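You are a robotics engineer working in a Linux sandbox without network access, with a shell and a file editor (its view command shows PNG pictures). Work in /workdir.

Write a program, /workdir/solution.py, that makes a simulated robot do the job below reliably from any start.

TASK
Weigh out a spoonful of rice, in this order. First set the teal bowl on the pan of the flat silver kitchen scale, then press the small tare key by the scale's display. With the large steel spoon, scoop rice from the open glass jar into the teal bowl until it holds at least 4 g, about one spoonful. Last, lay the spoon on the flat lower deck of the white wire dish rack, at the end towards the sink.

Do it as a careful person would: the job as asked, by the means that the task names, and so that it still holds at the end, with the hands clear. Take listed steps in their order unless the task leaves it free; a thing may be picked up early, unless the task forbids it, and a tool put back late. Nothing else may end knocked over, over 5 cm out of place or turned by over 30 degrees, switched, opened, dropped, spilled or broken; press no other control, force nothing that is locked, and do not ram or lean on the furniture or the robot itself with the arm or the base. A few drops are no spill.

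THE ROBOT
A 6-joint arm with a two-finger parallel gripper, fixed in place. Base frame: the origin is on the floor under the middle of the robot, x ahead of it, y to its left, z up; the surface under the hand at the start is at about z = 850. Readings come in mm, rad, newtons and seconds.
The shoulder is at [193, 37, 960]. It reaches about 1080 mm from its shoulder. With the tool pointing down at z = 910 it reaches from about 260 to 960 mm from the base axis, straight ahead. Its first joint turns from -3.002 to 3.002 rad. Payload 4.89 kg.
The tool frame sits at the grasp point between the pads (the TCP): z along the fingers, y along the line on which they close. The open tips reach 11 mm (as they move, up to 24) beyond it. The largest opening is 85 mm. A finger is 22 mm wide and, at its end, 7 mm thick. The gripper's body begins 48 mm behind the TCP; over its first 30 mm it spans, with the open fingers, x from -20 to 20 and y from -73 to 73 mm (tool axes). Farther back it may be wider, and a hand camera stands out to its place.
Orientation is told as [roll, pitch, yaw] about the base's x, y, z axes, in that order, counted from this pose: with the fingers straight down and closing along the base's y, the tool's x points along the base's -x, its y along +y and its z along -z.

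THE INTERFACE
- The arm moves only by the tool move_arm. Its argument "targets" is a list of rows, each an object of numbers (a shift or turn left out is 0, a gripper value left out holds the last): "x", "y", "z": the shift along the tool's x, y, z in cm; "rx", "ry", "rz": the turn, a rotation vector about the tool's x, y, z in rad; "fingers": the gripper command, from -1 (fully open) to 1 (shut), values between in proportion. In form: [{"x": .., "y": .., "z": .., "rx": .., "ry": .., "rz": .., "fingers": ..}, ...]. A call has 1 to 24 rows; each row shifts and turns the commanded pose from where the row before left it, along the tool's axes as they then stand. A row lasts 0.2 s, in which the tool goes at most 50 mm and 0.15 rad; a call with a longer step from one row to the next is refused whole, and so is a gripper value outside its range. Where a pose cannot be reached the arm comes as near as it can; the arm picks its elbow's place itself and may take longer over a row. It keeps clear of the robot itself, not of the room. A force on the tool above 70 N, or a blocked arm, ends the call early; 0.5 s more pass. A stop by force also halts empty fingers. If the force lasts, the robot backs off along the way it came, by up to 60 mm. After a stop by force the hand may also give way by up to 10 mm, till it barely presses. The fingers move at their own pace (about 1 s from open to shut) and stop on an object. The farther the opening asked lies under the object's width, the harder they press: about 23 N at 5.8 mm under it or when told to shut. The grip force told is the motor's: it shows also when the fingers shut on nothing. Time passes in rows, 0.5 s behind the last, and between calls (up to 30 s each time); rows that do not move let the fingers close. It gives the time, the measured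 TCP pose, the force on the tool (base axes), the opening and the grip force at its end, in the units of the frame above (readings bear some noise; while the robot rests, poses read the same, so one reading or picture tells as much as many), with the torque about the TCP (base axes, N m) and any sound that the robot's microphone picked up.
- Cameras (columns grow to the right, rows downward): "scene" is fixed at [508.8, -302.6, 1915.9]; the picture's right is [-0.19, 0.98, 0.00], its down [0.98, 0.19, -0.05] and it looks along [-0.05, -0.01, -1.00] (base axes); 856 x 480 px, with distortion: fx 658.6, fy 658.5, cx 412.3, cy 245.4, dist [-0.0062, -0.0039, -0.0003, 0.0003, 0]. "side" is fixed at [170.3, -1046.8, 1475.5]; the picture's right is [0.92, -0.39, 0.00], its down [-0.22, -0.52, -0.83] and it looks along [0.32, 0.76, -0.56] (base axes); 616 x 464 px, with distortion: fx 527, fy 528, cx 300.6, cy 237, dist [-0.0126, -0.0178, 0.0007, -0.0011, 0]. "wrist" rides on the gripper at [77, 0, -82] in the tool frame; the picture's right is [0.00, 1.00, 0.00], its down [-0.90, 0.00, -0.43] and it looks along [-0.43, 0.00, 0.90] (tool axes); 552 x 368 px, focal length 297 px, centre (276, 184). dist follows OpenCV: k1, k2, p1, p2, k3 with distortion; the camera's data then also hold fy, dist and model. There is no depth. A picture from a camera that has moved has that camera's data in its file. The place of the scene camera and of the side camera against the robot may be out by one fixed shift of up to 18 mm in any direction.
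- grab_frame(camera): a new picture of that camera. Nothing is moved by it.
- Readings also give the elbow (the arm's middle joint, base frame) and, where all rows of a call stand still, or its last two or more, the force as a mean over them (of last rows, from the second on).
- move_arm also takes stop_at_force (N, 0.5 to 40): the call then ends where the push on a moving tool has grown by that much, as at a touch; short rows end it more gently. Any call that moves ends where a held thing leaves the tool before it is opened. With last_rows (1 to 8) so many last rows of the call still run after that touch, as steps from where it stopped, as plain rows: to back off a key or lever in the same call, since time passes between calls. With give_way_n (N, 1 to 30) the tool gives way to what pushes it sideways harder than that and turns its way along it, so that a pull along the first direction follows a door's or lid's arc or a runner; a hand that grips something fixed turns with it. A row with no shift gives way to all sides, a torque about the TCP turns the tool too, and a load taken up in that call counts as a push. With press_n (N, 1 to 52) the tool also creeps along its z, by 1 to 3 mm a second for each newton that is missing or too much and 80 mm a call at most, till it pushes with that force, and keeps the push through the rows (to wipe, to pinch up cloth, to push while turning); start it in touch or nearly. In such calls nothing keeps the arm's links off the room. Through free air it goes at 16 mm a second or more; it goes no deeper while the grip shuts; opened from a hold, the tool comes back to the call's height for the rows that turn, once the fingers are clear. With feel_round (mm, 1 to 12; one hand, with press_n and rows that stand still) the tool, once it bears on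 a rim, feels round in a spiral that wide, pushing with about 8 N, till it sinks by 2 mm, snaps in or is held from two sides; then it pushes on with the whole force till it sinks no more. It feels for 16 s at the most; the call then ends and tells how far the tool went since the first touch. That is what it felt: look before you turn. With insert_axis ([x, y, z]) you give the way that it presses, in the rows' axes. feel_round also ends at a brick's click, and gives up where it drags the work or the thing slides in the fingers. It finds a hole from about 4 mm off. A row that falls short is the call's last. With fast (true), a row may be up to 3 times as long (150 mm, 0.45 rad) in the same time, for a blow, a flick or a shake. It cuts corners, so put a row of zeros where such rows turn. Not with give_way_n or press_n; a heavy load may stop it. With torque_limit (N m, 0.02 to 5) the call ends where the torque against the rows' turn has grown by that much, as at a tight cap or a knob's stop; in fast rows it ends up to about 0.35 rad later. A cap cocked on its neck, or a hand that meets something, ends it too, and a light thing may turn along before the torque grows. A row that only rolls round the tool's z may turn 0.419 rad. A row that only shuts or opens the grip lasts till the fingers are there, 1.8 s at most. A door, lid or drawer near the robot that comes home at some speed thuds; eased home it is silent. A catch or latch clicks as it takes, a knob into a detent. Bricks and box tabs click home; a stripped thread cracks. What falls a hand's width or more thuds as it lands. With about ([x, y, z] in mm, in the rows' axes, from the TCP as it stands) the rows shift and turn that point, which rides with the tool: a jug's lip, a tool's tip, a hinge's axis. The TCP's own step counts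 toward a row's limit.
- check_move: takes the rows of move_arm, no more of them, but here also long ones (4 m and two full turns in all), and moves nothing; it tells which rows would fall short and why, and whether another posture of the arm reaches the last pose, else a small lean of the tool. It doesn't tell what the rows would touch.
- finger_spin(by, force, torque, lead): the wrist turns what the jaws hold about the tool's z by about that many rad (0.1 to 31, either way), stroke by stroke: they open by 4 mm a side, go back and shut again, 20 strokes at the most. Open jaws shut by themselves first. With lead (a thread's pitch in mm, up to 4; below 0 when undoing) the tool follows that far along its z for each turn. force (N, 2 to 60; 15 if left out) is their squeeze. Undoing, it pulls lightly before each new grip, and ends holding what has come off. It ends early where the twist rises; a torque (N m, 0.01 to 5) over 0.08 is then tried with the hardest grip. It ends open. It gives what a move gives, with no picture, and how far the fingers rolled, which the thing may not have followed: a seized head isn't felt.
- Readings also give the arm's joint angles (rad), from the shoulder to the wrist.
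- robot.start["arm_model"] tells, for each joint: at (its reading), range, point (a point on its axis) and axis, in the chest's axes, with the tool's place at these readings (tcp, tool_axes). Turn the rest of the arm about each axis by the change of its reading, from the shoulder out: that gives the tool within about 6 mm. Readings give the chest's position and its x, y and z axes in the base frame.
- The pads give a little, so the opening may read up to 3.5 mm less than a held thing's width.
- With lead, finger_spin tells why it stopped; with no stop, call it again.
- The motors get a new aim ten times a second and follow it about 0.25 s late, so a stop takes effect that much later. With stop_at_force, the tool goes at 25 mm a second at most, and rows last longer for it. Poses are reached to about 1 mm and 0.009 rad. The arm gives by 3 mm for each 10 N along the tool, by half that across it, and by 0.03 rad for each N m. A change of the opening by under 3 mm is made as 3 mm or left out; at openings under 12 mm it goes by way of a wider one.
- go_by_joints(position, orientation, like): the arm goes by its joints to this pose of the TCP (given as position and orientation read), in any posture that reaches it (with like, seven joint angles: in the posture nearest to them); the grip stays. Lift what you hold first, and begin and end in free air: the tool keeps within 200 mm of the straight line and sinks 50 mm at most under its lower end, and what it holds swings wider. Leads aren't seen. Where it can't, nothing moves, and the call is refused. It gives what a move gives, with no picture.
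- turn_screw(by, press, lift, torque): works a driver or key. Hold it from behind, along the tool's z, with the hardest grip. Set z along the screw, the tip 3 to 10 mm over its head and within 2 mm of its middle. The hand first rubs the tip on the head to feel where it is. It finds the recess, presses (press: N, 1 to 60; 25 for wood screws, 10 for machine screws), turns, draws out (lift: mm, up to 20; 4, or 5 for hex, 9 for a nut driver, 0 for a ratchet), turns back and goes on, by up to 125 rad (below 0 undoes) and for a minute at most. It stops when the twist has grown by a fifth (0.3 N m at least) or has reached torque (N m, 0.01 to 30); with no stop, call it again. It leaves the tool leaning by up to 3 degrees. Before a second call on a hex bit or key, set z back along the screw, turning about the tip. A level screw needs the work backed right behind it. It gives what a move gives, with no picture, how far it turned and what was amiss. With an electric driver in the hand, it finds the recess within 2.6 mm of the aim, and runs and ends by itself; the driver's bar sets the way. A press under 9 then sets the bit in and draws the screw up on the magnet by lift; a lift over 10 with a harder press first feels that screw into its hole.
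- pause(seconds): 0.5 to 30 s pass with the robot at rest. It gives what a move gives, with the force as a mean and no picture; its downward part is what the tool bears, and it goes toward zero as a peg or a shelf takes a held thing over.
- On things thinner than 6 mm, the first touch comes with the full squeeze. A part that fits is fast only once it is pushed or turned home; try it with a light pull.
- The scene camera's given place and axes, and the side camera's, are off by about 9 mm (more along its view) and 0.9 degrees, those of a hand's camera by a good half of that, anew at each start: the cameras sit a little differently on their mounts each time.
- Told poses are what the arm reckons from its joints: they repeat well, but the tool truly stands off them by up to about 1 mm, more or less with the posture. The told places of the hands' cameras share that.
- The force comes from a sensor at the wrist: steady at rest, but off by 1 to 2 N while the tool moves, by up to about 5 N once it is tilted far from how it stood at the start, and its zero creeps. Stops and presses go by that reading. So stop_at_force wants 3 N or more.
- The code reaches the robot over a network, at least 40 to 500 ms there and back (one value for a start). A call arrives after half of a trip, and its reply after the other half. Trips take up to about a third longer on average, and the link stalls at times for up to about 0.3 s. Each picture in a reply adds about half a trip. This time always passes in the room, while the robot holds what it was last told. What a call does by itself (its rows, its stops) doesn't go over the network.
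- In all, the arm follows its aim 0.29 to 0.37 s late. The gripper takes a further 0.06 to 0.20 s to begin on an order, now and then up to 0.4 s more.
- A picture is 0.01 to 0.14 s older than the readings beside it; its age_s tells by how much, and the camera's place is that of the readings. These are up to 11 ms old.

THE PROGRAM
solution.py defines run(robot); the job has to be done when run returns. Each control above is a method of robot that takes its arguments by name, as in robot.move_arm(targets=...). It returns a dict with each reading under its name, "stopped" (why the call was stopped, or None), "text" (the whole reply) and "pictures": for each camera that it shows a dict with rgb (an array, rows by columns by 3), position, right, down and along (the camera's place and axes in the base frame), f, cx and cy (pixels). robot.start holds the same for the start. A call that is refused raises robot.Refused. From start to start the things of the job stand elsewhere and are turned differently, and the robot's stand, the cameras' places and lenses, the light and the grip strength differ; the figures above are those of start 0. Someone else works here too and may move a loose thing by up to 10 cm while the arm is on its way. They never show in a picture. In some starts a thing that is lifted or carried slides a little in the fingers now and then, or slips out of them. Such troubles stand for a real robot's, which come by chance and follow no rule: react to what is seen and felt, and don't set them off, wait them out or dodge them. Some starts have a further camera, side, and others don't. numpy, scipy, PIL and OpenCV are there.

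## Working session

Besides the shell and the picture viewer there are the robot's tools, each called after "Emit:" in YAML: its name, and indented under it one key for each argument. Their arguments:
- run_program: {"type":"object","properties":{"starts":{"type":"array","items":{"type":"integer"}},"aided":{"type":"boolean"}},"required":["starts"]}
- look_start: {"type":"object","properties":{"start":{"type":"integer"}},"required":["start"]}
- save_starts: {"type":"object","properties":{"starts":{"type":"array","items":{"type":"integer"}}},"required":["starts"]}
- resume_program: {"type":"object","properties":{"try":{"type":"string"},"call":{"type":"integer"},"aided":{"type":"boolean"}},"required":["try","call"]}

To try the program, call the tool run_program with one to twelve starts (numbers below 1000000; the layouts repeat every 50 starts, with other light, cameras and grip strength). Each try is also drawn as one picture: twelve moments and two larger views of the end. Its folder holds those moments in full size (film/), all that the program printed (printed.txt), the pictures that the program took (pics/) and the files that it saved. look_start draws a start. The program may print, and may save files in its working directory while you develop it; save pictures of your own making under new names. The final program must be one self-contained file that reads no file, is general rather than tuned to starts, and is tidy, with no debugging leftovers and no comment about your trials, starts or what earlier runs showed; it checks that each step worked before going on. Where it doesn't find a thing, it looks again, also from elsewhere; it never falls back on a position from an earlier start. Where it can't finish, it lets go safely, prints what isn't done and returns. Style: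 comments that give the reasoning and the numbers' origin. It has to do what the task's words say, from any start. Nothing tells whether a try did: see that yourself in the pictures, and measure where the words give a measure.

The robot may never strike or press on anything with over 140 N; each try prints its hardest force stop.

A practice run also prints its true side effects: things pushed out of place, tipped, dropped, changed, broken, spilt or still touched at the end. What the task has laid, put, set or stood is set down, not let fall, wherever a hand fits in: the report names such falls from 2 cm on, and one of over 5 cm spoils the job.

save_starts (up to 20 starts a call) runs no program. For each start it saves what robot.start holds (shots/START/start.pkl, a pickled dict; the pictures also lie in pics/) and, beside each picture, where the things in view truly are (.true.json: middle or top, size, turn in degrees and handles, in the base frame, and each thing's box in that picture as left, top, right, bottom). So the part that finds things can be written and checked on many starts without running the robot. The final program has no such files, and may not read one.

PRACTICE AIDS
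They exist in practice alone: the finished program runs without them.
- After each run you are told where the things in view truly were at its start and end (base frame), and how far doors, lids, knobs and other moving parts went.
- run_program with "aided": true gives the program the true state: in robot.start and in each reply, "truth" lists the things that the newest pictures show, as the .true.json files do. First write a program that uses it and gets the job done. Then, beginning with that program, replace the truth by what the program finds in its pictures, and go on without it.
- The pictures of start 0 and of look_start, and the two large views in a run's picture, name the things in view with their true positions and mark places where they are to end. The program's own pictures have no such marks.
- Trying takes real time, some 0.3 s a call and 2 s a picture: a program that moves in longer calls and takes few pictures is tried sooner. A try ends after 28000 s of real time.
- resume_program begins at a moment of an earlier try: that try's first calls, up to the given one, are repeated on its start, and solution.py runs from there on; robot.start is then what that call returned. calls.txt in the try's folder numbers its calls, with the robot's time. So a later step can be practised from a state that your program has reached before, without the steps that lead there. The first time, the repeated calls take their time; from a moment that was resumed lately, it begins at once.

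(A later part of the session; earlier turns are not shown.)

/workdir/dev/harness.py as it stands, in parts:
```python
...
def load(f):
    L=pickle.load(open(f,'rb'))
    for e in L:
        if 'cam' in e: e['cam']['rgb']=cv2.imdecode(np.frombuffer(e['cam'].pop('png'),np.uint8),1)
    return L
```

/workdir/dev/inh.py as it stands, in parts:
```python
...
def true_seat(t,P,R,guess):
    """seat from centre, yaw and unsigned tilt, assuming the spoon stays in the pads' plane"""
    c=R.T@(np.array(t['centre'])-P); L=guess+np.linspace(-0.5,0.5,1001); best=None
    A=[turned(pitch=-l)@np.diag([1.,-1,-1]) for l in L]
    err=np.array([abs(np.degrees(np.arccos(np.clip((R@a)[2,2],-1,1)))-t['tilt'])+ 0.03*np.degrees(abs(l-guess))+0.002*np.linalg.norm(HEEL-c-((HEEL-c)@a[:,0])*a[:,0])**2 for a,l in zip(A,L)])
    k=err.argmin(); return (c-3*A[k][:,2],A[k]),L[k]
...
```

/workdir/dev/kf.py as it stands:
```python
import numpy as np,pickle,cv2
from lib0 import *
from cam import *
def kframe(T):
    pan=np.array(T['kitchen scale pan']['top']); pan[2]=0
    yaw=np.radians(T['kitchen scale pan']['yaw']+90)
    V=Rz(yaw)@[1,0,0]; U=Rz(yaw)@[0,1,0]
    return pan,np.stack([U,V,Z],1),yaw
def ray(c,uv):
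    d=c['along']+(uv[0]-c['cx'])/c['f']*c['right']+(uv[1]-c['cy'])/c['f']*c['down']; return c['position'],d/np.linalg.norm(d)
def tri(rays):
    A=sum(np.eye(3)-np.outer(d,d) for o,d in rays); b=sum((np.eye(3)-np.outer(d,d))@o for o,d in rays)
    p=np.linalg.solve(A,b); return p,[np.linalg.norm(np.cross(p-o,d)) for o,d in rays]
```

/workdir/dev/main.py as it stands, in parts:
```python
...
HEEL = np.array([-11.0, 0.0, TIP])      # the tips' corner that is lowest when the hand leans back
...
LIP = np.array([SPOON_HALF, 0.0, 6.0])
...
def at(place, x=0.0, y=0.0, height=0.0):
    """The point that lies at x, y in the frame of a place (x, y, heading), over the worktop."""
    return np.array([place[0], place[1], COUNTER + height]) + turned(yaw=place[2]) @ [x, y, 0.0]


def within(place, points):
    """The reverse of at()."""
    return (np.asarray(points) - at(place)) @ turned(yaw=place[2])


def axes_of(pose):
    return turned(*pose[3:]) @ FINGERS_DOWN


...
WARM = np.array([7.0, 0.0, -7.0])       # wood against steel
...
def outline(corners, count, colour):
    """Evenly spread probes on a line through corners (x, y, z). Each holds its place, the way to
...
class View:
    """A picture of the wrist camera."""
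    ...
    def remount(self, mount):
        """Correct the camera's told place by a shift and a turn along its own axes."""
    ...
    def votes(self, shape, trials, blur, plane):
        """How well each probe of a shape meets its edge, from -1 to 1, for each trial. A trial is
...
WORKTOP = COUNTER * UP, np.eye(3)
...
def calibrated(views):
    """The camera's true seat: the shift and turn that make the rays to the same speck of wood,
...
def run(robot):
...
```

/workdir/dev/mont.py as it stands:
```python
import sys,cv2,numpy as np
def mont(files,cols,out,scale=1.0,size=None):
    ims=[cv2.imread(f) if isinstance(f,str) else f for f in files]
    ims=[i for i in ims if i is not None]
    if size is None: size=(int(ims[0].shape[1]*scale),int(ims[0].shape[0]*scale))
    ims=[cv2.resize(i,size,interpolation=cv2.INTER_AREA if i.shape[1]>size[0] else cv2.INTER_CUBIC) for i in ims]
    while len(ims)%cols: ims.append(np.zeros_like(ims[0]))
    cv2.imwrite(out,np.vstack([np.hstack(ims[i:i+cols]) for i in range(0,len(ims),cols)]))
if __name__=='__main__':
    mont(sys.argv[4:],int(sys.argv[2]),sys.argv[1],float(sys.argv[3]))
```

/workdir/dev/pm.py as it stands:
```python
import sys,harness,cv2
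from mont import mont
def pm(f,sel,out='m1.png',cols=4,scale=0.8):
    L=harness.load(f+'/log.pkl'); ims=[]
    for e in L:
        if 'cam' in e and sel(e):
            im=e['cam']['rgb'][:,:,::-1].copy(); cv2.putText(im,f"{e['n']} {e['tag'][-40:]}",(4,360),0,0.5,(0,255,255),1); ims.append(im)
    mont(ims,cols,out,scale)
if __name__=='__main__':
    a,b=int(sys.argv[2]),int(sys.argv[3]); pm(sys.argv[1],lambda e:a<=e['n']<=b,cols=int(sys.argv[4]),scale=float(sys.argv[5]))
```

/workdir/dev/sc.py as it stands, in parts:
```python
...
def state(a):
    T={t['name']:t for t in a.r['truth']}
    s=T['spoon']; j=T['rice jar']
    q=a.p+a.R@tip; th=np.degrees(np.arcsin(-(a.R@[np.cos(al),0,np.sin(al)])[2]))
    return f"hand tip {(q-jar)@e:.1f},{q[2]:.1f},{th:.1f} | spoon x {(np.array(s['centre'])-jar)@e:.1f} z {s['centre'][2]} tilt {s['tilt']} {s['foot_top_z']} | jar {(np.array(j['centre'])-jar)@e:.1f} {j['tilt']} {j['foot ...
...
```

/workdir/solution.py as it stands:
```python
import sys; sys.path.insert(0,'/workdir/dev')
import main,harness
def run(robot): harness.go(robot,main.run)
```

View /workdir/runs/019_start8/film.png

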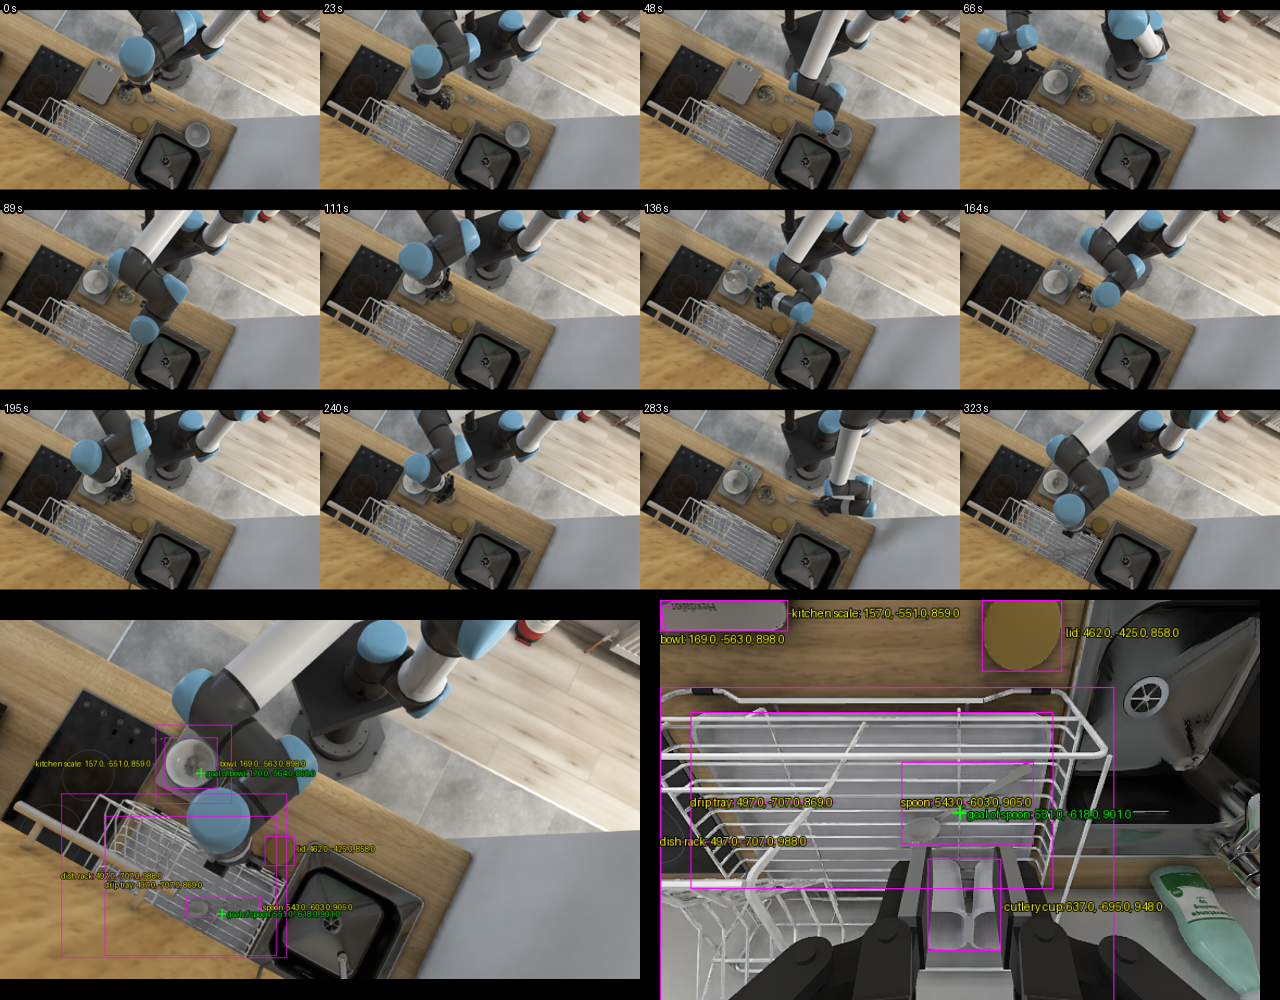

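```bash
cd /workdir/dev && cat > lip.py <<'E'
import harness,sys,numpy as np
from main import *
from inh import true_seat
np.set_printoptions(precision=1,suppress=True)
L=harness.load(f'../runs/{sys.argv[1]}/log.pkl'); lean=0.97
for e in L[int(sys.argv[2]):int(sys.argv[3])]:
    if 'position' not in e or not 9<e['opening']<14 or 'fill' not in e['tag']: continue
    pose=np.r_[e['position'],e['orientation']]; R=axes_of(pose); t=e['truth']['spoon']
    if 'take_spoon' in e['tag']: lean=0.97
    (o,A),lean=true_seat(t,pose[:3],R,lean); h=A.T@(HEEL-o); W=R@A; lip=pose[:3]+R@(o+A@LIP)
    v=e['truth']['bowl' if 'pour' in e['tag'] else 'rice jar']; hd=np.arctan2(W[1,1],W[0,1])-np.pi/2
    print(e['n'],e['tag'][-26:],'lip',within(np.r_[v['centre'][:2],hd],lip),'dip %.0f'%np.degrees(np.arctan2(-W[2,0],W[2,2])),'lean %.3f'%lean,'heel',h,'F',e['wrist_force'],'jar',e['truth']['rice jar']['centre'],e['truth']['rice jar']['tilt'],(e['stopped'] or '')[:90], '' if 'spoon' in e['fresh'] else 'stale')
E
python3 lip.py 019_start4 54 104; python3 lip.py 019_start8 50 125
```

```text
55 on/take_spoon/shut/open_to lip [-79.9 -35.8   6. ] dip -0 lean 0.966 heel [-63.1   1.1   0.5] F [-3.2, 2.9, -0.3] jar [321.0, -369.0, 924.0] 0  
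56 hold_spoon/take_spoon/move lip [-79.9 -35.8  46. ] dip -0 lean 0.964 heel [-63.2   1.    0.1] F [-3.5, 3.1, -1.1] jar [321.0, -369.0, 924.0] 0  
57 coop/come_over/travel/move lip [ 38.5  -0.5 192.1] dip 63 lean 1.029 heel [-63.5   0.5   0.1] F [-0.1, 0.2, -0.1] jar [321.0, -369.0, 924.0] 0  
59 fill_bowl/scoop/move lip [  6.1  -0.4 165.2] dip 70 lean 1.018 heel [-63.3  -0.    0.3] F [0.1, -0.9, 0.6] jar [321.0, -369.0, 924.0] 0  
60 fill_bowl/scoop/touch/move lip [ 7.5 -0.5 80.2] dip 70 lean 1.016 heel [-63.5   0.2   0.1] F [0.3, 0.1, 0.1] jar [321.0, -369.0, 924.0] 0  
61 fill_bowl/scoop/move lip [32.1 -0.6 93.3] dip 45 lean 1.073 heel [-63.2   0.3   0.2] F [-2.6, -1.2, 0.6] jar [321.0, -369.0, 924.0] 0  
62 fill_bowl/scoop/move lip [ 29.5  -0.4 136.2] dip 17 lean 1.039 heel [-62.9   0.7  -0.1] F [-3.3, 1.5, 0.3] jar [321.0, -369.0, 924.0] 0 stopped in row 19: the force on the tool changed by as much as was asked; the commanded po 
63 fill_bowl/scoop/move lip [31.9  0.2 68.4] dip 57 lean 0.956 heel [-63.2   0.    0.3] F [-0.3, -0.6, 0.3] jar [321.0, -369.0, 924.0] 0  
64 fill_bowl/scoop/move lip [ 16.3   0.3 168.2] dip 67 lean 0.966 heel [-63.7  -0.2   0.2] F [0.1, -0.8, -0.1] jar [321.0, -369.0, 924.0] 0  
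65 coop/come_over/travel/move lip [ 55.4  -0.3 195.4] dip 57 lean 0.972 heel [-63.2  -0.3  -0.3] F [-0.1, -0.3, -0.1] jar [321.0, -369.0, 924.0] 0  
67 fill_bowl/scoop/move lip [  1.3   1.1 155.5] dip 73 lean 0.967 heel [-64.   -0.3   0.1] F [0.2, -0.5, 0.0] jar [321.0, -369.0, 924.0] 0  
68 fill_bowl/scoop/touch/move lip [ 1.3  1.1 71.5] dip 73 lean 0.968 heel [-63.6  -0.1  -0.3] F [0.3, -0.3, 1.0] jar [321.0, -369.0, 924.0] 0  
69 fill_bowl/scoop/move lip [30.4 -0.3 79.5] dip 50 lean 1.047 heel [-63.2  -1.   -0.6] F [-1.8, -1.0, 0.0] jar [325.0, -366.0, 926.0] 4  
70 fill_bowl/scoop/move lip [ 35.1   0.5 122.8] dip 25 lean 0.963 heel [-63.1  -0.   -0.4] F [-2.6, 0.6, 1.9] jar [323.0, -367.0, 926.0] 3 stopped in row 15: the force on the tool changed by as much as was asked; the commanded po 
71 fill_bowl/scoop/move lip [22.1  0.  71.4] dip 64 lean 0.855 heel [-63.2  -0.1  -1.5] F [0.6, -0.8, -0.8] jar [321.0, -369.0, 924.0] 0  
72 fill_bowl/scoop/move lip [ 18.5  -0.4 161.2] dip 67 lean 0.850 heel [-63.5   0.   -0.5] F [0.7, -0.9, -0.6] jar [321.0, -369.0, 924.0] 0  
73 coop/come_over/travel/move lip [ 61.    0.5 191.4] dip 56 lean 0.848 heel [-64.   -0.5  -0.5] F [0.9, 0.0, -0.6] jar [321.0, -369.0, 924.0] 0  
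75 fill_bowl/scoop/move lip [ -1.8   0.9 150.5] dip 75 lean 0.844 heel [-63.6  -0.7  -0.5] F [1.0, -0.2, 0.5] jar [321.0, -369.0, 924.0] 0  
76 fill_bowl/scoop/touch/move lip [-1.1  0.4 65.5] dip 75 lean 0.847 heel [-64.   -0.4  -0.6] F [0.3, -0.1, 1.4] jar [321.0, -369.0, 924.0] 0  
77 fill_bowl/scoop/move lip [26.1 -0.8 69.3] dip 54 lean 0.965 heel [-63.4  -0.3   0.3] F [-1.4, -0.9, -0.3] jar [326.0, -365.0, 927.0] 5  
78 fill_bowl/scoop/move lip [37.1 -0.8 94.9] dip 36 lean 1.002 heel [-62.9   0.6  -0.9] F [-2.2, -0.1, 0.4] jar [332.0, -360.0, 929.0] 11 stopped in row 15: the force on the tool changed by as much as was asked; the commanded po 
79 fill_bowl/scoop/move lip [16.3 -0.3 67.2] dip 67 lean 0.738 heel [-64.   -0.1  -0.8] F [1.2, -0.2, -0.3] jar [321.0, -369.0, 924.0] 0  
80 fill_bowl/scoop/move lip [ 13.9   0.7 155.9] dip 69 lean 0.738 heel [-64.1   0.1  -0.4] F [0.6, -0.4, -0.2] jar [321.0, -369.0, 924.0] 0  
81 coop/come_over/travel/move lip [ 56.2  -0.1 182.5] dip 59 lean 0.744 heel [-64.   -0.2  -0.9] F [0.7, -0.3, -0.2] jar [321.0, -369.0, 924.0] 0  
83 fill_bowl/scoop/move lip [ -2.6   0.5 147. ] dip 76 lean 0.731 heel [-64.3  -0.6  -0. ] F [0.7, -0.1, 0.4] jar [321.0, -369.0, 924.0] 0  
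84 fill_bowl/scoop/touch/move lip [-3.3 -0.4 63. ] dip 76 lean 0.735 heel [-63.5  -0.    0.1] F [0.9, -0.3, 2.1] jar [321.0, -369.0, 924.0] 0  
85 fill_bowl/scoop/move lip [24.1 -0.3 66.4] dip 56 lean 0.881 heel [-63.4  -0.2  -1.1] F [-1.3, -0.7, -0.2] jar [327.0, -364.0, 927.0] 6  
86 fill_bowl/scoop/move lip [44.2 -0.4 75.9] dip 36 lean 1.113 heel [-62.4   0.7  -0.4] F [-2.5, 0.3, 1.1] jar [341.0, -352.0, 931.0] 20 stopped in row 20: the force on the tool changed by as much as was asked; the commanded po 
87 fill_bowl/scoop/move lip [28.6 -0.1 50. ] dip 62 lean 0.647 heel [-64.    0.3  -1.3] F [0.2, -1.5, 0.7] jar [321.0, -369.0, 924.0] 0  
88 fill_bowl/scoop/move lip [  8.   -0.8 146. ] dip 72 lean 0.659 heel [-68.5   0.4   0.6] F [1.2, 0.3, 0.0] jar [321.0, -369.0, 924.0] 0  
89 coop/come_over/travel/move lip [ 52.7   0.5 172. ] dip 62 lean 0.665 heel [-68.5  -0.1   0.1] F [1.0, 0.1, -0.3] jar [321.0, -369.0, 924.0] 0  
91 fill_bowl/scoop/move lip [-12.6   1.3 140.5] dip 80 lean 0.670 heel [-68.8   0.2   0.1] F [1.2, 0.6, 0.1] jar [321.0, -369.0, 924.0] 0  
92 fill_bowl/scoop/touch/move lip [-4.3  0.  58.6] dip 77 lean 0.620 heel [-69.    0.    0.2] F [0.2, -0.9, 2.5] jar [321.0, -369.0, 924.0] 0  
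93 fill_bowl/scoop/move lip [19.3  0.5 55.7] dip 60 lean 0.794 heel [-67.7  -0.5  -0.4] F [-0.4, -0.7, -0.1] jar [328.0, -363.0, 928.0] 7  
94 fill_bowl/scoop/move lip [46.8 -0.7 67.5] dip 37 lean 1.061 heel [-67.1  -0.1  -0.1] F [-2.2, 0.2, 1.2] jar [345.0, -351.0, 932.0] 23 stopped in row 21: the force on the tool changed by as much as was asked; the commanded po 
95 fill_bowl/scoop/move lip [31.3  0.7 36.4] dip 64 lean 0.576 heel [-68.7  -0.   -0.7] F [1.5, 0.1, 3.2] jar [321.0, -369.0, 924.0] 0  
96 fill_bowl/scoop/move lip [ 10.    0.2 146. ] dip 72 lean 0.521 heel [-69.3  -0.1  -1.2] F [1.0, 0.0, 0.2] jar [321.0, -369.0, 924.0] 0  
97 coop/come_over/travel/move lip [ 55.5   0.9 174.8] dip 61 lean 0.510 heel [-68.9   0.2   0.2] F [1.4, -0.3, -0.4] jar [321.0, -369.0, 924.0] 0  
99 fill_bowl/scoop/move lip [-17.9   0.7 146.1] dip 81 lean 0.522 heel [-68.6  -0.6  -0.8] F [0.6, 0.0, 0.8] jar [321.0, -369.0, 924.0] 0  
100 fill_bowl/scoop/touch/move lip [-14.8   1.6  93.5] dip 80 lean 0.506 heel [-69.    0.3  -0.5] F [1.3, 0.3, 0.6] jar [321.0, -369.0, 924.0] 0 stopped in row 13: the force on the tool changed by as much as was asked; the commanded po 
101 fill_bowl/scoop/move lip [-16.1  -0.7 147.5] dip 80 lean 0.497 heel [-68.8   0.2   0.4] F [1.0, 0.5, 0.3] jar [321.0, -369.0, 924.0] 0  
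102 coop/come_over/travel/move lip [ 30.1   0.5 168.2] dip 70 lean 0.510 heel [-68.9   0.1  -1. ] F [1.3, 0.4, 0.3] jar [321.0, -369.0, 924.0] 0  
55 on/take_spoon/shut/open_to lip [-84.3 -35.9   6. ] dip -0 lean 0.974 heel [-64.5   0.4   0.1] F [1.4, -0.8, 1.9] jar [289.0, -434.0, 924.0] 0  
56 hold_spoon/take_spoon/move lip [-84.9 -35.2  46. ] dip -0 lean 0.972 heel [-63.9   0.6  -0.2] F [1.6, -1.0, 0.1] jar [289.0, -434.0, 924.0] 0  
57 coop/come_over/travel/move lip [ 46.3   0.3 195.7] dip 60 lean 0.972 heel [-64.1   0.5   0.1] F [0.2, -0.2, -0.4] jar [289.0, -434.0, 924.0] 0  
59 fill_bowl/scoop/move lip [  1.    1.3 168.6] dip 71 lean 0.983 heel [-64.1   0.   -0.7] F [-1.0, -0.6, -0.6] jar [289.0, -434.0, 924.0] 0  
60 fill_bowl/scoop/touch/move lip [ 1.7  0.6 84.6] dip 71 lean 0.982 heel [-64.    0.2  -0.7] F [-0.2, 0.1, 0.2] jar [289.0, -434.0, 924.0] 0  
61 fill_bowl/scoop/move lip [ 29.4  -0.5 100.8] dip 43 lean 0.970 heel [-64.1   0.9   0.4] F [-0.4, -1.2, 0.2] jar [289.0, -434.0, 924.0] 0  
62 fill_bowl/scoop/move lip [ 25.1   0.5 154.7] dip 2 lean 0.967 heel [-64.2   0.9  -0.4] F [1.1, -1.4, 1.1] jar [289.0, -434.0, 924.0] 0  
63 fill_bowl/scoop/move lip [ 25.1   0.5 157. ] dip -0 lean 0.963 heel [-64.8   0.5  -0. ] F [1.2, -1.7, 0.7] jar [289.0, -434.0, 924.0] 0  
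64 fill_bowl/scoop/move lip [ 25.1   0.6 196.1] dip 3 lean 0.972 heel [-64.1   0.3  -0.7] F [1.1, -1.0, 0.1] jar [289.0, -434.0, 924.0] 0  
66 pour/come_over/travel/move lip [ 10.9  -0.5 191.4] dip 4 lean 0.971 heel [-63.5   0.1  -0.4] F [1.4, -0.6, 0.4] jar [289.0, -434.0, 924.0] 0  
68 fill_bowl/pour/move lip [ 11.4   1.8 141.6] dip 10 lean 0.966 heel [-63.7   0.4  -0.3] F [0.5, -1.2, 0.7] jar [289.0, -434.0, 924.0] 0  
69 fill_bowl/pour/move lip [ 0.2 -0.6 54.5] dip 93 lean 0.962 heel [-64.1   0.6   0.9] F [-0.6, 0.6, -0.7] jar [289.0, -434.0, 924.0] 0  
70 fill_bowl/pour/move lip [  0.1   0.8 155.5] dip 93 lean 0.962 heel [-64.1   0.7   0. ] F [-1.0, 0.4, -1.3] jar [289.0, -434.0, 924.0] 0  
71 _scale/look_at/travel/move lip [298.  -26.9 152.8] dip 29 lean 0.962 heel [-64.    0.1   0.7] F [0.4, -1.1, 0.1] jar [289.0, -434.0, 924.0] 0  
73 coop/come_over/travel/move lip [ 47.7  -1.1 198.5] dip 58 lean 0.963 heel [-63.7   0.7   0. ] F [-0.5, -0.7, -0.6] jar [289.0, -434.0, 924.0] 0  
75 fill_bowl/scoop/move lip [  4.6   2.1 169.2] dip 70 lean 0.971 heel [-63.6   0.2  -0.4] F [-0.5, -0.2, 0.0] jar [289.0, -434.0, 924.0] 0  
76 fill_bowl/scoop/touch/move lip [ 3.9  1.  82.2] dip 70 lean 0.962 heel [-64.6   0.8   0.7] F [-0.4, -0.1, -0.3] jar [289.0, -434.0, 924.0] 0  
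77 fill_bowl/scoop/move lip [33.5  0.4 92.3] dip 45 lean 0.986 heel [-64.3  -0.3   0.3] F [-1.9, -0.9, 0.6] jar [289.0, -434.0, 924.0] 0  
78 fill_bowl/scoop/move lip [ 27.1  -0.3 151.8] dip 5 lean 0.954 heel [-64.1   0.8  -0.5] F [1.6, -0.7, 0.5] jar [289.0, -434.0, 924.0] 0  
79 fill_bowl/scoop/move lip [ 25.1   0.3 158. ] dip 0 lean 0.962 heel [-63.9   0.5  -1.1] F [0.6, -1.2, 0.5] jar [289.0, -434.0, 924.0] 0  
80 fill_bowl/scoop/move lip [ 26.5   0.5 197.7] dip 2 lean 0.953 heel [-63.7   0.5  -0.1] F [0.7, -1.1, -0.1] jar [289.0, -434.0, 924.0] 0  
82 pour/come_over/travel/move lip [ 12.3   1.5 194.1] dip 3 lean 0.947 heel [-64.6   0.2   0.3] F [1.7, -0.7, -0.2] jar [289.0, -434.0, 924.0] 0  
84 fill_bowl/pour/move lip [ 10.5   1.2 133.7] dip 13 lean 0.964 heel [-64.2   0.1  -0.8] F [1.1, -0.9, 0.3] jar [289.0, -434.0, 924.0] 0  
85 fill_bowl/pour/move lip [-5.2  0.4 55.6] dip 95 lean 0.953 heel [-64.4   0.3   0.6] F [-0.9, 0.2, -1.3] jar [289.0, -434.0, 924.0] 0  
86 fill_bowl/pour/move lip [ -6.8  -0.1 155.7] dip 96 lean 0.963 heel [-64.2   1.   -0.8] F [-1.1, 0.5, -1.1] jar [289.0, -434.0, 924.0] 0  
87 _scale/look_at/travel/move lip [297.3 -27.4 152.8] dip 29 lean 0.953 heel [-63.7   0.4   0.4] F [0.9, -1.0, 0.0] jar [289.0, -434.0, 924.0] 0  
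89 coop/come_over/travel/move lip [ 42.7   0.7 194.7] dip 60 lean 0.955 heel [-64.5   0.   -0. ] F [-0.8, -0.4, -0.8] jar [289.0, -434.0, 924.0] 0  
91 fill_bowl/scoop/move lip [  6.9   1.5 170.9] dip 69 lean 0.957 heel [-64.5   0.5  -0.3] F [-0.5, -0.6, -0.4] jar [289.0, -434.0, 924.0] 0  
92 fill_bowl/scoop/touch/move lip [ 6.9  0.9 86.9] dip 69 lean 0.960 heel [-64.2   0.5  -0.9] F [-0.6, -0.2, 0.1] jar [289.0, -434.0, 924.0] 0  
93 fill_bowl/scoop/move lip [33.1  0.7 91.1] dip 46 lean 0.998 heel [-63.6   0.5  -0.4] F [-0.9, -1.1, 0.3] jar [289.0, -434.0, 924.0] 0  
94 fill_bowl/scoop/move lip [ 25.4   1.4 148.5] dip 7 lean 0.974 heel [-64.  -0.  -0.] F [0.7, -0.8, 0.7] jar [289.0, -434.0, 924.0] 0  
95 fill_bowl/scoop/move lip [ 23.6   0.5 158.6] dip -1 lean 0.967 heel [-63.8   0.2   0.7] F [1.0, -1.2, 0.6] jar [289.0, -434.0, 924.0] 0  
96 fill_bowl/scoop/move lip [ 24.4   1.3 195.1] dip 3 lean 0.977 heel [-63.8  -0.1  -0.2] F [0.8, -0.8, 0.2] jar [289.0, -434.0, 924.0] 0  
98 pour/come_over/travel/move lip [ 10.2   0.6 195.1] dip 3 lean 0.974 heel [-63.7   0.3   0.2] F [1.1, -0.6, 0.5] jar [289.0, -434.0, 924.0] 0  
100 fill_bowl/pour/move lip [  9.9   0.6 132.7] dip 13 lean 0.971 heel [-63.9   0.3   0.2] F [0.8, -0.6, 0.3] jar [289.0, -434.0, 924.0] 0  
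101 fill_bowl/pour/move lip [-7.6  0.8 55.7] dip 96 lean 0.975 heel [-63.8   0.3   0.4] F [-0.8, 0.1, -1.0] jar [289.0, -434.0, 924.0] 0  
102 fill_bowl/pour/move lip [ -7.6   0.8 155.7] dip 96 lean 0.975 heel [-64.1  -0.   -0.1] F [-0.9, 0.2, -1.7] jar [289.0, -434.0, 924.0] 0  
103 _scale/look_at/travel/move lip [296.4 -28.6 150.3] dip 30 lean 0.976 heel [-64.1   0.8  -0.4] F [0.1, -1.0, 0.1] jar [289.0, -434.0, 924.0] 0  
105 coop/come_over/travel/move lip [ 41.3   1.  194.8] dip 61 lean 0.978 heel [-64.3   0.2  -0.4] F [-0.6, -0.2, -0.7] jar [289.0, -434.0, 924.0] 0  
107 fill_bowl/scoop/move lip [  5.4  -0.2 170.2] dip 70 lean 0.983 heel [-64.6   0.6  -0.7] F [-1.1, -0.4, -0.5] jar [289.0, -434.0, 924.0] 0  
108 fill_bowl/scoop/touch/move lip [ 4.  -0.1 85.2] dip 70 lean 0.981 heel [-63.5   0.8  -0.4] F [-0.6, -0.3, -0.4] jar [289.0, -434.0, 924.0] 0  
109 fill_bowl/scoop/move lip [32.8  0.3 93.3] dip 45 lean 1.005 heel [-64.3   0.9   0.3] F [-1.5, -1.3, 0.2] jar [289.0, -434.0, 924.0] 0  
110 fill_bowl/scoop/move lip [ 26.3   0.4 150.1] dip 6 lean 0.986 heel [-64.    1.1  -0.4] F [0.6, -0.8, 0.4] jar [289.0, -434.0, 924.0] 0  
111 fill_bowl/scoop/move lip [ 25.1   0.6 157. ] dip -0 lean 0.979 heel [-63.9   1.    0.6] F [0.8, -0.7, 0.3] jar [289.0, -434.0, 924.0] 0  
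112 fill_bowl/scoop/move lip [ 25.8  -0.2 195.1] dip 3 lean 0.986 heel [-64.2   0.7  -0.3] F [0.8, -0.9, -0.3] jar [289.0, -434.0, 924.0] 0  
114 pour/come_over/travel/move lip [ 10.2   0.3 192.4] dip 4 lean 0.993 heel [-63.7   0.9  -0.2] F [1.1, -0.5, 0.3] jar [289.0, -434.0, 924.0] 0  
116 fill_bowl/pour/move lip [  9.9   0.2 132.7] dip 13 lean 0.990 heel [-63.7   0.5  -0.7] F [1.3, -0.9, 0.5] jar [289.0, -434.0, 924.0] 0  
117 fill_bowl/pour/move lip [-7.6  0.7 56.7] dip 96 lean 0.991 heel [-64.3   0.7   0.3] F [-0.5, 0.8, -0.6] jar [289.0, -434.0, 924.0] 0  
118 fill_bowl/pour/move lip [ -7.7   0.3 155.7] dip 96 lean 0.990 heel [-64.1   0.1  -0.6] F [-1.3, 0.4, -1.5] jar [289.0, -434.0, 924.0] 0  
119 _scale/look_at/travel/move lip [295.8 -27.  147.9] dip 31 lean 0.989 heel [-64.2   0.6   0.2] F [0.5, -1.5, 0.1] jar [289.0, -434.0, 924.0] 0  
```

```bash
cd /workdir/dev && python3 pm.py ../runs/019_start4 57 125 4 0.8
```

```text
(no output)
```

View /workdir/dev/m1.png

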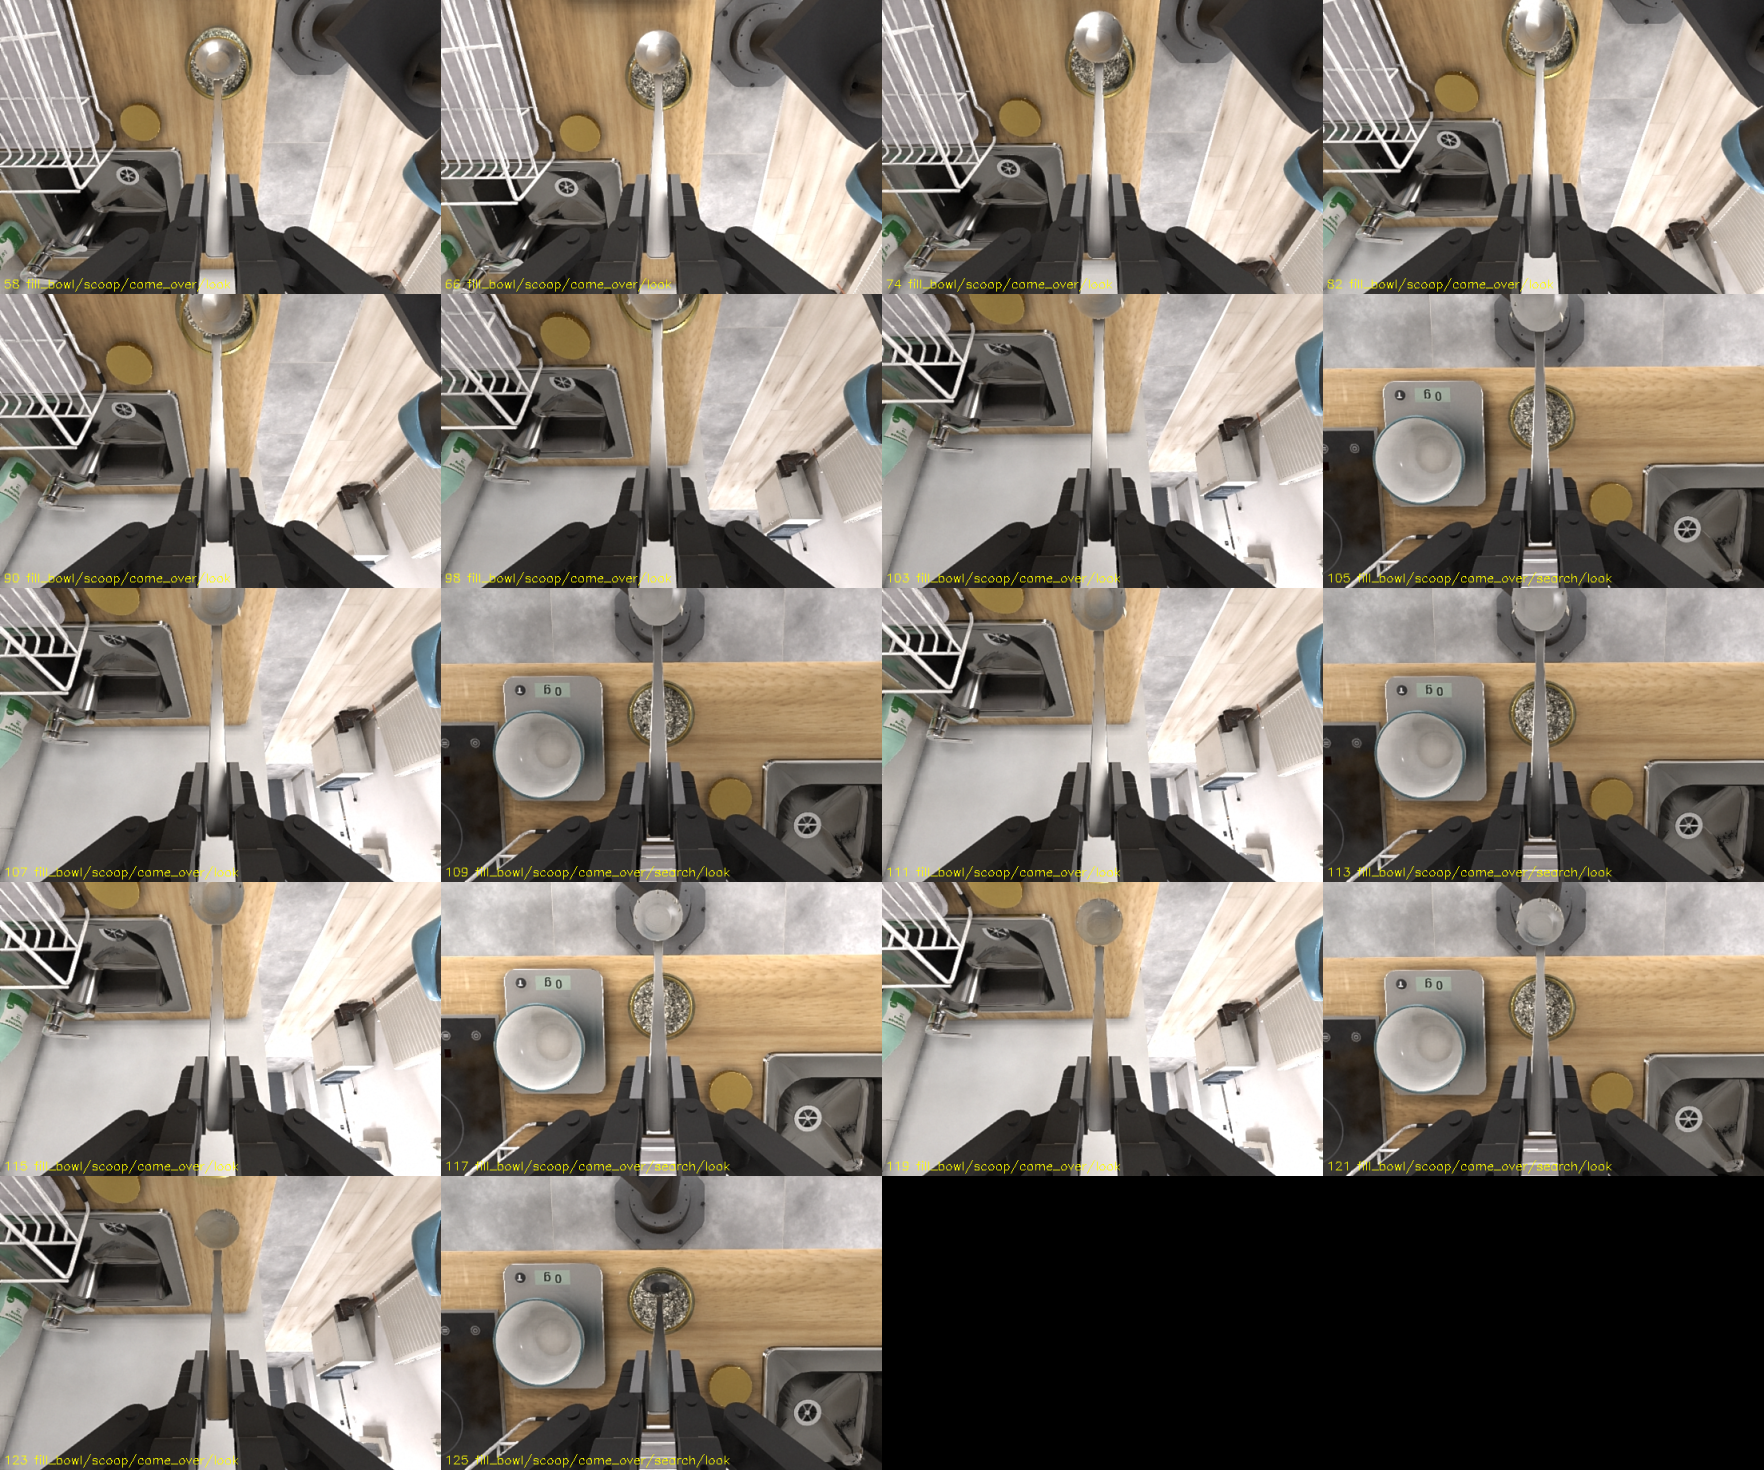

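```bash
cd /workdir/dev && cp main.py main_019.py && cat > replay.py <<'E'
"""Replays a logged run through a program (same code => same calls), for its inner state."""
import harness,sys,numpy as np,pickle,importlib
class Replay:
    class Refused(Exception): pass
    def __init__(s,run,start=None):
        s.L=harness.load(f'/workdir/runs/{run}/log.pkl'); s.k=0
        s.start=pickle.load(open(f'/workdir/shots/{int(run.split("start")[1])%50}/start.pkl','rb')); s.start.update({k:s.L[0][k] for k in('position','orientation','opening','chest position')})
    def __getattr__(s,name):
        def f(**kw):
            s.k+=1; e=s.L[s.k]; assert e['name']==name,(s.k,name,e['name'])
            return dict(e,pictures={'wrist':e.get('cam')})
        return f
if __name__=='__main__':
    M=importlib.import_module(sys.argv[2]); R=Replay(sys.argv[1]); fh=M.find_in_hand; np.set_printoptions(precision=3,suppress=True)
    def f(v,g):
        r=fh(v,g); print(R.k,np.array(r[0]),round(r[1],2),flush=True); return r
    M.find_in_hand=f; cb=M.calibrated
    def c(v): m=cb(v); print('mount',m); return m
    M.calibrated=c; M.run(R)
E
python3 replay.py 019_start4 main_019 & python3 replay.py 019_start8 main_019 > /tmp/r8.txt; wait; cat /tmp/r8.txt; cat layouts.py | head -30; python3 layouts.py | head -30
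```

```text
mount [  2.053   1.156 -11.231   0.006   0.003   0.008]
58 [  1.02  -57.942] 0.14
66 [  0.915 -51.535] 0.2
74 [  0.759 -47.47 ] 0.24
82 [  0.63  -45.171] 0.23
90 [  0.493 -46.811] 0.32
98 [  0.329 -53.168] 0.24
188 [  1.007 -63.135] 0.17
195 [  1.018 -63.404] 0.22
197 [  0.985 -63.892] 0.28
The scale shows 2 g.
Not done: scooping the rice, laying the spoon in the rack (too little rice came up).
mount [-1.731 -2.026  1.235 -0.004  0.007 -0.   ]
58 [  0.966 -63.878] 0.19
65 [  0.956 -64.844] 0.19
67 [  1.001 -64.64 ] 0.23
The scale shows 0 g.
74 [  0.966 -61.917] 0.23
81 [  0.947 -63.613] 0.24
83 [  0.948 -64.879] 0.29
The scale shows 2 g.
90 [  0.98  -63.982] 0.21
97 [  0.97  -65.166] 0.24
99 [  0.958 -64.906] 0.29
The scale shows 3 g.
106 [  0.982 -63.725] 0.2
113 [  0.974 -65.125] 0.21
115 [  0.974 -65.082] 0.27
The scale shows 5 g.
Done.
import pickle,json,glob,numpy as np
from kf import *
def layouts():
    L={}
    for s in range(20):
        T={}
        for f in glob.glob(f'/workdir/shots/{s}/pics/*.true.json'):
            j=json.load(open(f)); 
            for t in (j if isinstance(j,list) else j.get('things',j.get('truth'))): T[t['name']]=t
        L[s]=T
    return L
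if __name__=='__main__':
    np.set_printoptions(precision=0,suppress=True)
    for s,T in layouts().items():
        st=pickle.load(open(f'/workdir/shots/{s}/start.pkl','rb'))
        if 'kitchen scale pan' not in T: print(s,'no pan',list(T)); continue
        o,B,yaw=kframe(T); K=lambda p:(np.array(p)-o)@B
        g=lambda n,k='centre': K(T[n][k])[:2] if n in T else None
        print(s,'pan',o[:2],round(np.degrees(yaw)),'base',K([0,0,0])[:2],'tcp',K(st['position']),np.round(st['orientation'],2),st['chest position'],'jar',g('rice jar'),'spoon',g('spoon'),(T['spoon']['yaw']-np.degrees(yaw)-90+180)%360-180 if 'spoon' in T else None,'bowl',g('bowl'),'rack',g('dish rack','top'))
0 pan [ 317. -572.] -39 base [ 245. -606.] tcp [ 151. -141. 1214.] [0. 0. 0.] [-0.0, 0.1, 960.1] jar [198.  21.] spoon [ 301. -115.] 16.0 bowl [548. -70.] rack [248. 296.]
1 pan [ 228. -562.] -48 base [ 207. -570.] tcp [ -76. -189. 1222.] [0. 0. 0.] [-0.1, -0.2, 960.1] jar [205.  55.] spoon [362. -71.] 145.0 bowl [622. -66.] rack [250. 293.]
2 pan [ 311. -533.] -40 base [ 208. -581.] tcp [ 373.  -45. 1141.] [0. 0. 0.] [-0.1, 0.0, 960.0] jar [155.  65.] spoon [338. -69.] 118.0 bowl [590. -63.] rack [247. 297.]
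3 pan [ 340. -555.] -41 base [ 196. -621.] tcp [ -40. -174. 1227.] [0. 0. 0.] [-0.2, -0.0, 959.8] jar [211.  40.] spoon [319. -83.] -10.0 bowl [627. -28.] rack [246. 297.]
4 pan [ 218. -536.] -50 base [ 178. -551.] tcp [-131. -119. 1192.] [0. 0. 0.] [0.0, -0.2, 959.9] jar [186. -62.] spoon [361. -98.] -180.0 bowl [547. -71.] rack [247. 295.]
5 pan [ 264. -576.] -50 base [ 168. -611.] tcp [ 317. -168. 1163.] [0. 0. 0.] [-0.1, 0.0, 960.2] jar [193.  43.] spoon [360. -97.] -180.0 bowl [631. -67.] rack [247. 295.]
6 pan [ 346. -569.] -39 base [ 224. -627.] tcp [ 521.  -80. 1148.] [0. 0. 0.] [-0.1, -0.1, 959.8] jar [173.  62.] spoon [306. -94.] 10.0 bowl [565. -76.] rack [250. 293.]
7 pan [ 296. -519.] -44 base [ 168. -573.] tcp [ -24.  -89. 1210.] [ 0. -0.  0.] [0.0, -0.0, 960.0] jar [161.  60.] spoon [282. -98.] 19.0 bowl [579. -11.] rack [249. 295.]
8 pan [ 170. -564.] -48 base [ 251. -533.] tcp [ 263.  -59. 1233.] [0. 0. 0.] [0.0, -0.1, 960.1] jar [175. -17.] spoon [350. -68.] -175.0 bowl [601. -10.] rack [247. 295.]
9 pan [ 217. -619.] -48 base [ 253. -605.] tcp [ 451.  -81. 1167.] [0. 0. 0.] [-0.1, 0.1, 960.1] jar [161.  57.] spoon [364. -44.] 156.0 bowl [552. -15.] rack [246. 297.]
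10 pan [ 344. -517.] -39 base [ 185. -593.] tcp [ 323.  -58. 1199.] [-0.  0. -0.] [0.1, -0.1, 959.9] jar [162. -72.] spoon [ 359. -100.] -180.0 bowl [554. -26.] rack [249. 294.]
11 pan [ 268. -528.] -40 base [ 232. -545.] tcp [  57.  -77. 1134.] [0. 0. 0.] [-0.2, -0.0, 960.1] jar [175.  19.] spoon [ 364. -134.] -176.0 bowl [573.  -9.] rack [249. 294.]
12 pan [ 273. -543.] -48 base [ 160. -586.] tcp [-110. -152. 1171.] [0. 0. 0.] [0.1, -0.0, 960.1] jar [205.  61.] spoon [333. -97.] 178.0 bowl [605. -57.] rack [250. 294.]
13 pan [ 216. -629.] -51 base [ 228. -625.] tcp [ 380.  -43. 1145.] [0. 0. 0.] [-0.1, -0.0, 960.0] jar [161.  -6.] spoon [307. -87.] -96.0 bowl [595.   6.] rack [248. 294.]
14 pan [ 315. -500.] -41 base [ 171. -566.] tcp [ 429. -168. 1221.] [ 0. -0.  0.] [-0.0, -0.1, 960.0] jar [158.  40.] spoon [318. -61.] 84.0 bowl [583. -47.] rack [249. 295.]
15 pan [ 214. -555.] -49 base [ 203. -559.] tcp [ 625. -217. 1207.] [0. 0. 0.] [-0.0, -0.1, 960.0] jar [181. -16.] spoon [346. -76.] -103.0 bowl [626. -24.] rack [248. 296.]
16 pan [ 219. -545.] -45 base [ 231. -540.] tcp [ 231.  -38. 1195.] [0. 0. 0.] [-0.2, 0.1, 960.0] jar [170. -14.] spoon [326. -90.] 128.0 bowl [588. -39.] rack [250. 293.]
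17 pan [ 251. -521.] -43 base [ 210. -539.] tcp [ -98.  -71. 1170.] [0. 0. 0.] [0.0, -0.1, 960.2] jar [199.  64.] spoon [ 344. -129.] 174.0 bowl [584. -73.] rack [246. 296.]
18 pan [ 307. -575.] -42 base [ 222. -613.] tcp [   6. -190. 1232.] [-0.  0.  0.] [0.1, -0.2, 960.0] jar [155. -22.] spoon [ 314. -110.] 152.0 bowl [633. -47.] rack [247. 295.]
19 pan [ 288. -594.] -42 base [ 249. -611.] tcp [  -5. -210. 1182.] [ 0.  0. -0.] [0.1, 0.1, 960.0] jar [168. -33.] spoon [303. -66.] 114.0 bowl [618. -18.] rack [251. 294.]
```

```bash
cd /workdir/dev && cat ds.py; cat > edge.py <<'E'
import harness,numpy as np,main as M,sys
from main import *
for r in ['017_start4','017_start5','017_start6','017_start7','017_start8','017_start9','014_start2','014_start3','019_start4']:
    L=harness.load(f'../runs/{r}/log.pkl'); T=L[-1]['truth']; rack=np.r_[T['dish rack']['top'][:2],np.radians(T['dish rack']['yaw']+90)]
    V=[];op=85
    for e in L:
        op=e.get('opening',op)
        if 'cam' in e and e['tag'].startswith('survey'): V.append(View(e['cam'],op,np.zeros(6)))
    try: m=calibrated(V[-6:])
    except Exception as x: print(r,x); continue
    out=[]
    for v in V[-6:-2]:
        v.remount(m); xs=np.arange(-480,-420,0.5)
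        sh=outline([(0,250,0),(0,-50,0)],60,WARM)
        tr=np.array([np.r_[at(rack,x)[:2],rack[2],0,0] for x in xs]); s=np.nanmean(v.votes(sh,tr,1.0,WORKTOP),axis=1)
        out.append((xs[np.argmax(np.nan_to_num(s))],round(float(np.max(np.nan_to_num(s))),2)))
    print(r,[(float(a),b) for a,b in out])
E
python3 edge.py 2>/dev/null
```

```text
import harness,pickle,os,numpy as np
RUNS=['013_start0','013_start1','014_start2','014_start3','014_start4','014_start5','017_start4','017_start5','017_start6','017_start7','017_start8','017_start9']
def pics(run):
    """pictures with the pose and opening that they were taken at"""
    L=harness.load(f'/workdir/runs/{run}/log.pkl'); out=[]; last=None
    for e in L:
        if 'position' in e: last=e
        if 'cam' in e:
            e['pose']=np.r_[last['position'],last['orientation']]; e['opening']=last['opening']; e['run']=run; out.append(e)
    return out
import main as M
def views(run):
    P=pics(run); f=f'/workdir/runs/{run}/mount.pkl'
    for e in P: e['view']=M.View(e['cam'],e['opening'],np.zeros(6))
    if not os.path.exists(f):
        m=M.calibrated([e['view'] for e in P if e['tag']=='survey/look_at/look'][:6]),0; pickle.dump(m,open(f,'wb')); print(run,m[0][:3].round(1),np.degrees(m[0][3:]).round(2),m[1])
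    m=pickle.load(open(f,'rb'))[0]
    for e in P: e['view'].remount(m)
    return P
def place(e,n):
    t=e['truth'].get(n)
    if t is None: return None
    if 'top' in t:
        h=np.radians(t['yaw']+90); T=e['truth']
        if 'dish rack' in T and 'kitchen scale pan' in T:
            d=np.subtract(T['dish rack']['top'],T['kitchen scale pan']['top']); h2=np.arctan2(d[1],d[0])-np.arctan2(248,295)
            if abs(M.wrapped(h2-h))<0.012: h=h2
        return np.r_[t['top'][:2],h,0,0]
    return np.r_[t['centre'][:2],np.radians(t['yaw']) if n=='spoon' else 0,t['foot_top_z'][0]-850,0]
def draw(v,shape,trial,plane=M.WORKTOP,im=None,k=1,col=(0,0,255)):
    import cv2
    if im is None:
        im=v.rgb[:,:,::-1].copy(); im[v.hidden&((np.indices(v.hidden.shape).sum(0)%4)==0)]=(255,0,255); im=cv2.resize(im,None,fx=k,fy=k,interpolation=cv2.INTER_CUBIC)
    if shape is not None and trial is not None:
        shape=np.vstack(shape); p=shape[:,:3]@M.turned(yaw=trial[2]).T+[trial[0],trial[1],trial[3]]; p[:,2]+=trial[4]*shape[:,0]
        for u in v.pixels(plane[0]+p@plane[1].T):
            if np.all(np.abs(u)<3000): cv2.circle(im,tuple(int(x) for x in ((u+0.5)*k-0.5)*8),10,col,-1,cv2.LINE_AA,3)
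    return im
017_start4 [(-449.0, 0.65), (-448.0, 0.66), (-447.0, 0.65), (-448.5, 0.64)]
017_start5 [(-447.5, 0.67), (-447.0, 0.68), (-446.0, 0.66), (-447.0, 0.67)]
017_start6 [(-448.0, 0.63), (-447.5, 0.64), (-447.0, 0.63), (-448.5, 0.62)]
017_start7 [(-449.0, 0.66), (-448.5, 0.67), (-448.5, 0.65), (-449.5, 0.65)]
017_start8 [(-448.5, 0.65), (-447.5, 0.65), (-446.5, 0.63), (-448.0, 0.63)]
017_start9 [(-448.0, 0.66), (-447.5, 0.66), (-446.0, 0.64), (-447.0, 0.64)]
014_start2 [(-450.5, 0.62), (-448.0, 0.55), (-446.5, 0.58), (-448.0, 0.57)]
014_start3 [(-447.5, 0.65), (-447.0, 0.66), (-445.5, 0.65), (-446.5, 0.64)]
019_start4 [(-449.0, 0.65), (-447.5, 0.66), (-446.5, 0.65), (-448.0, 0.64)]
```

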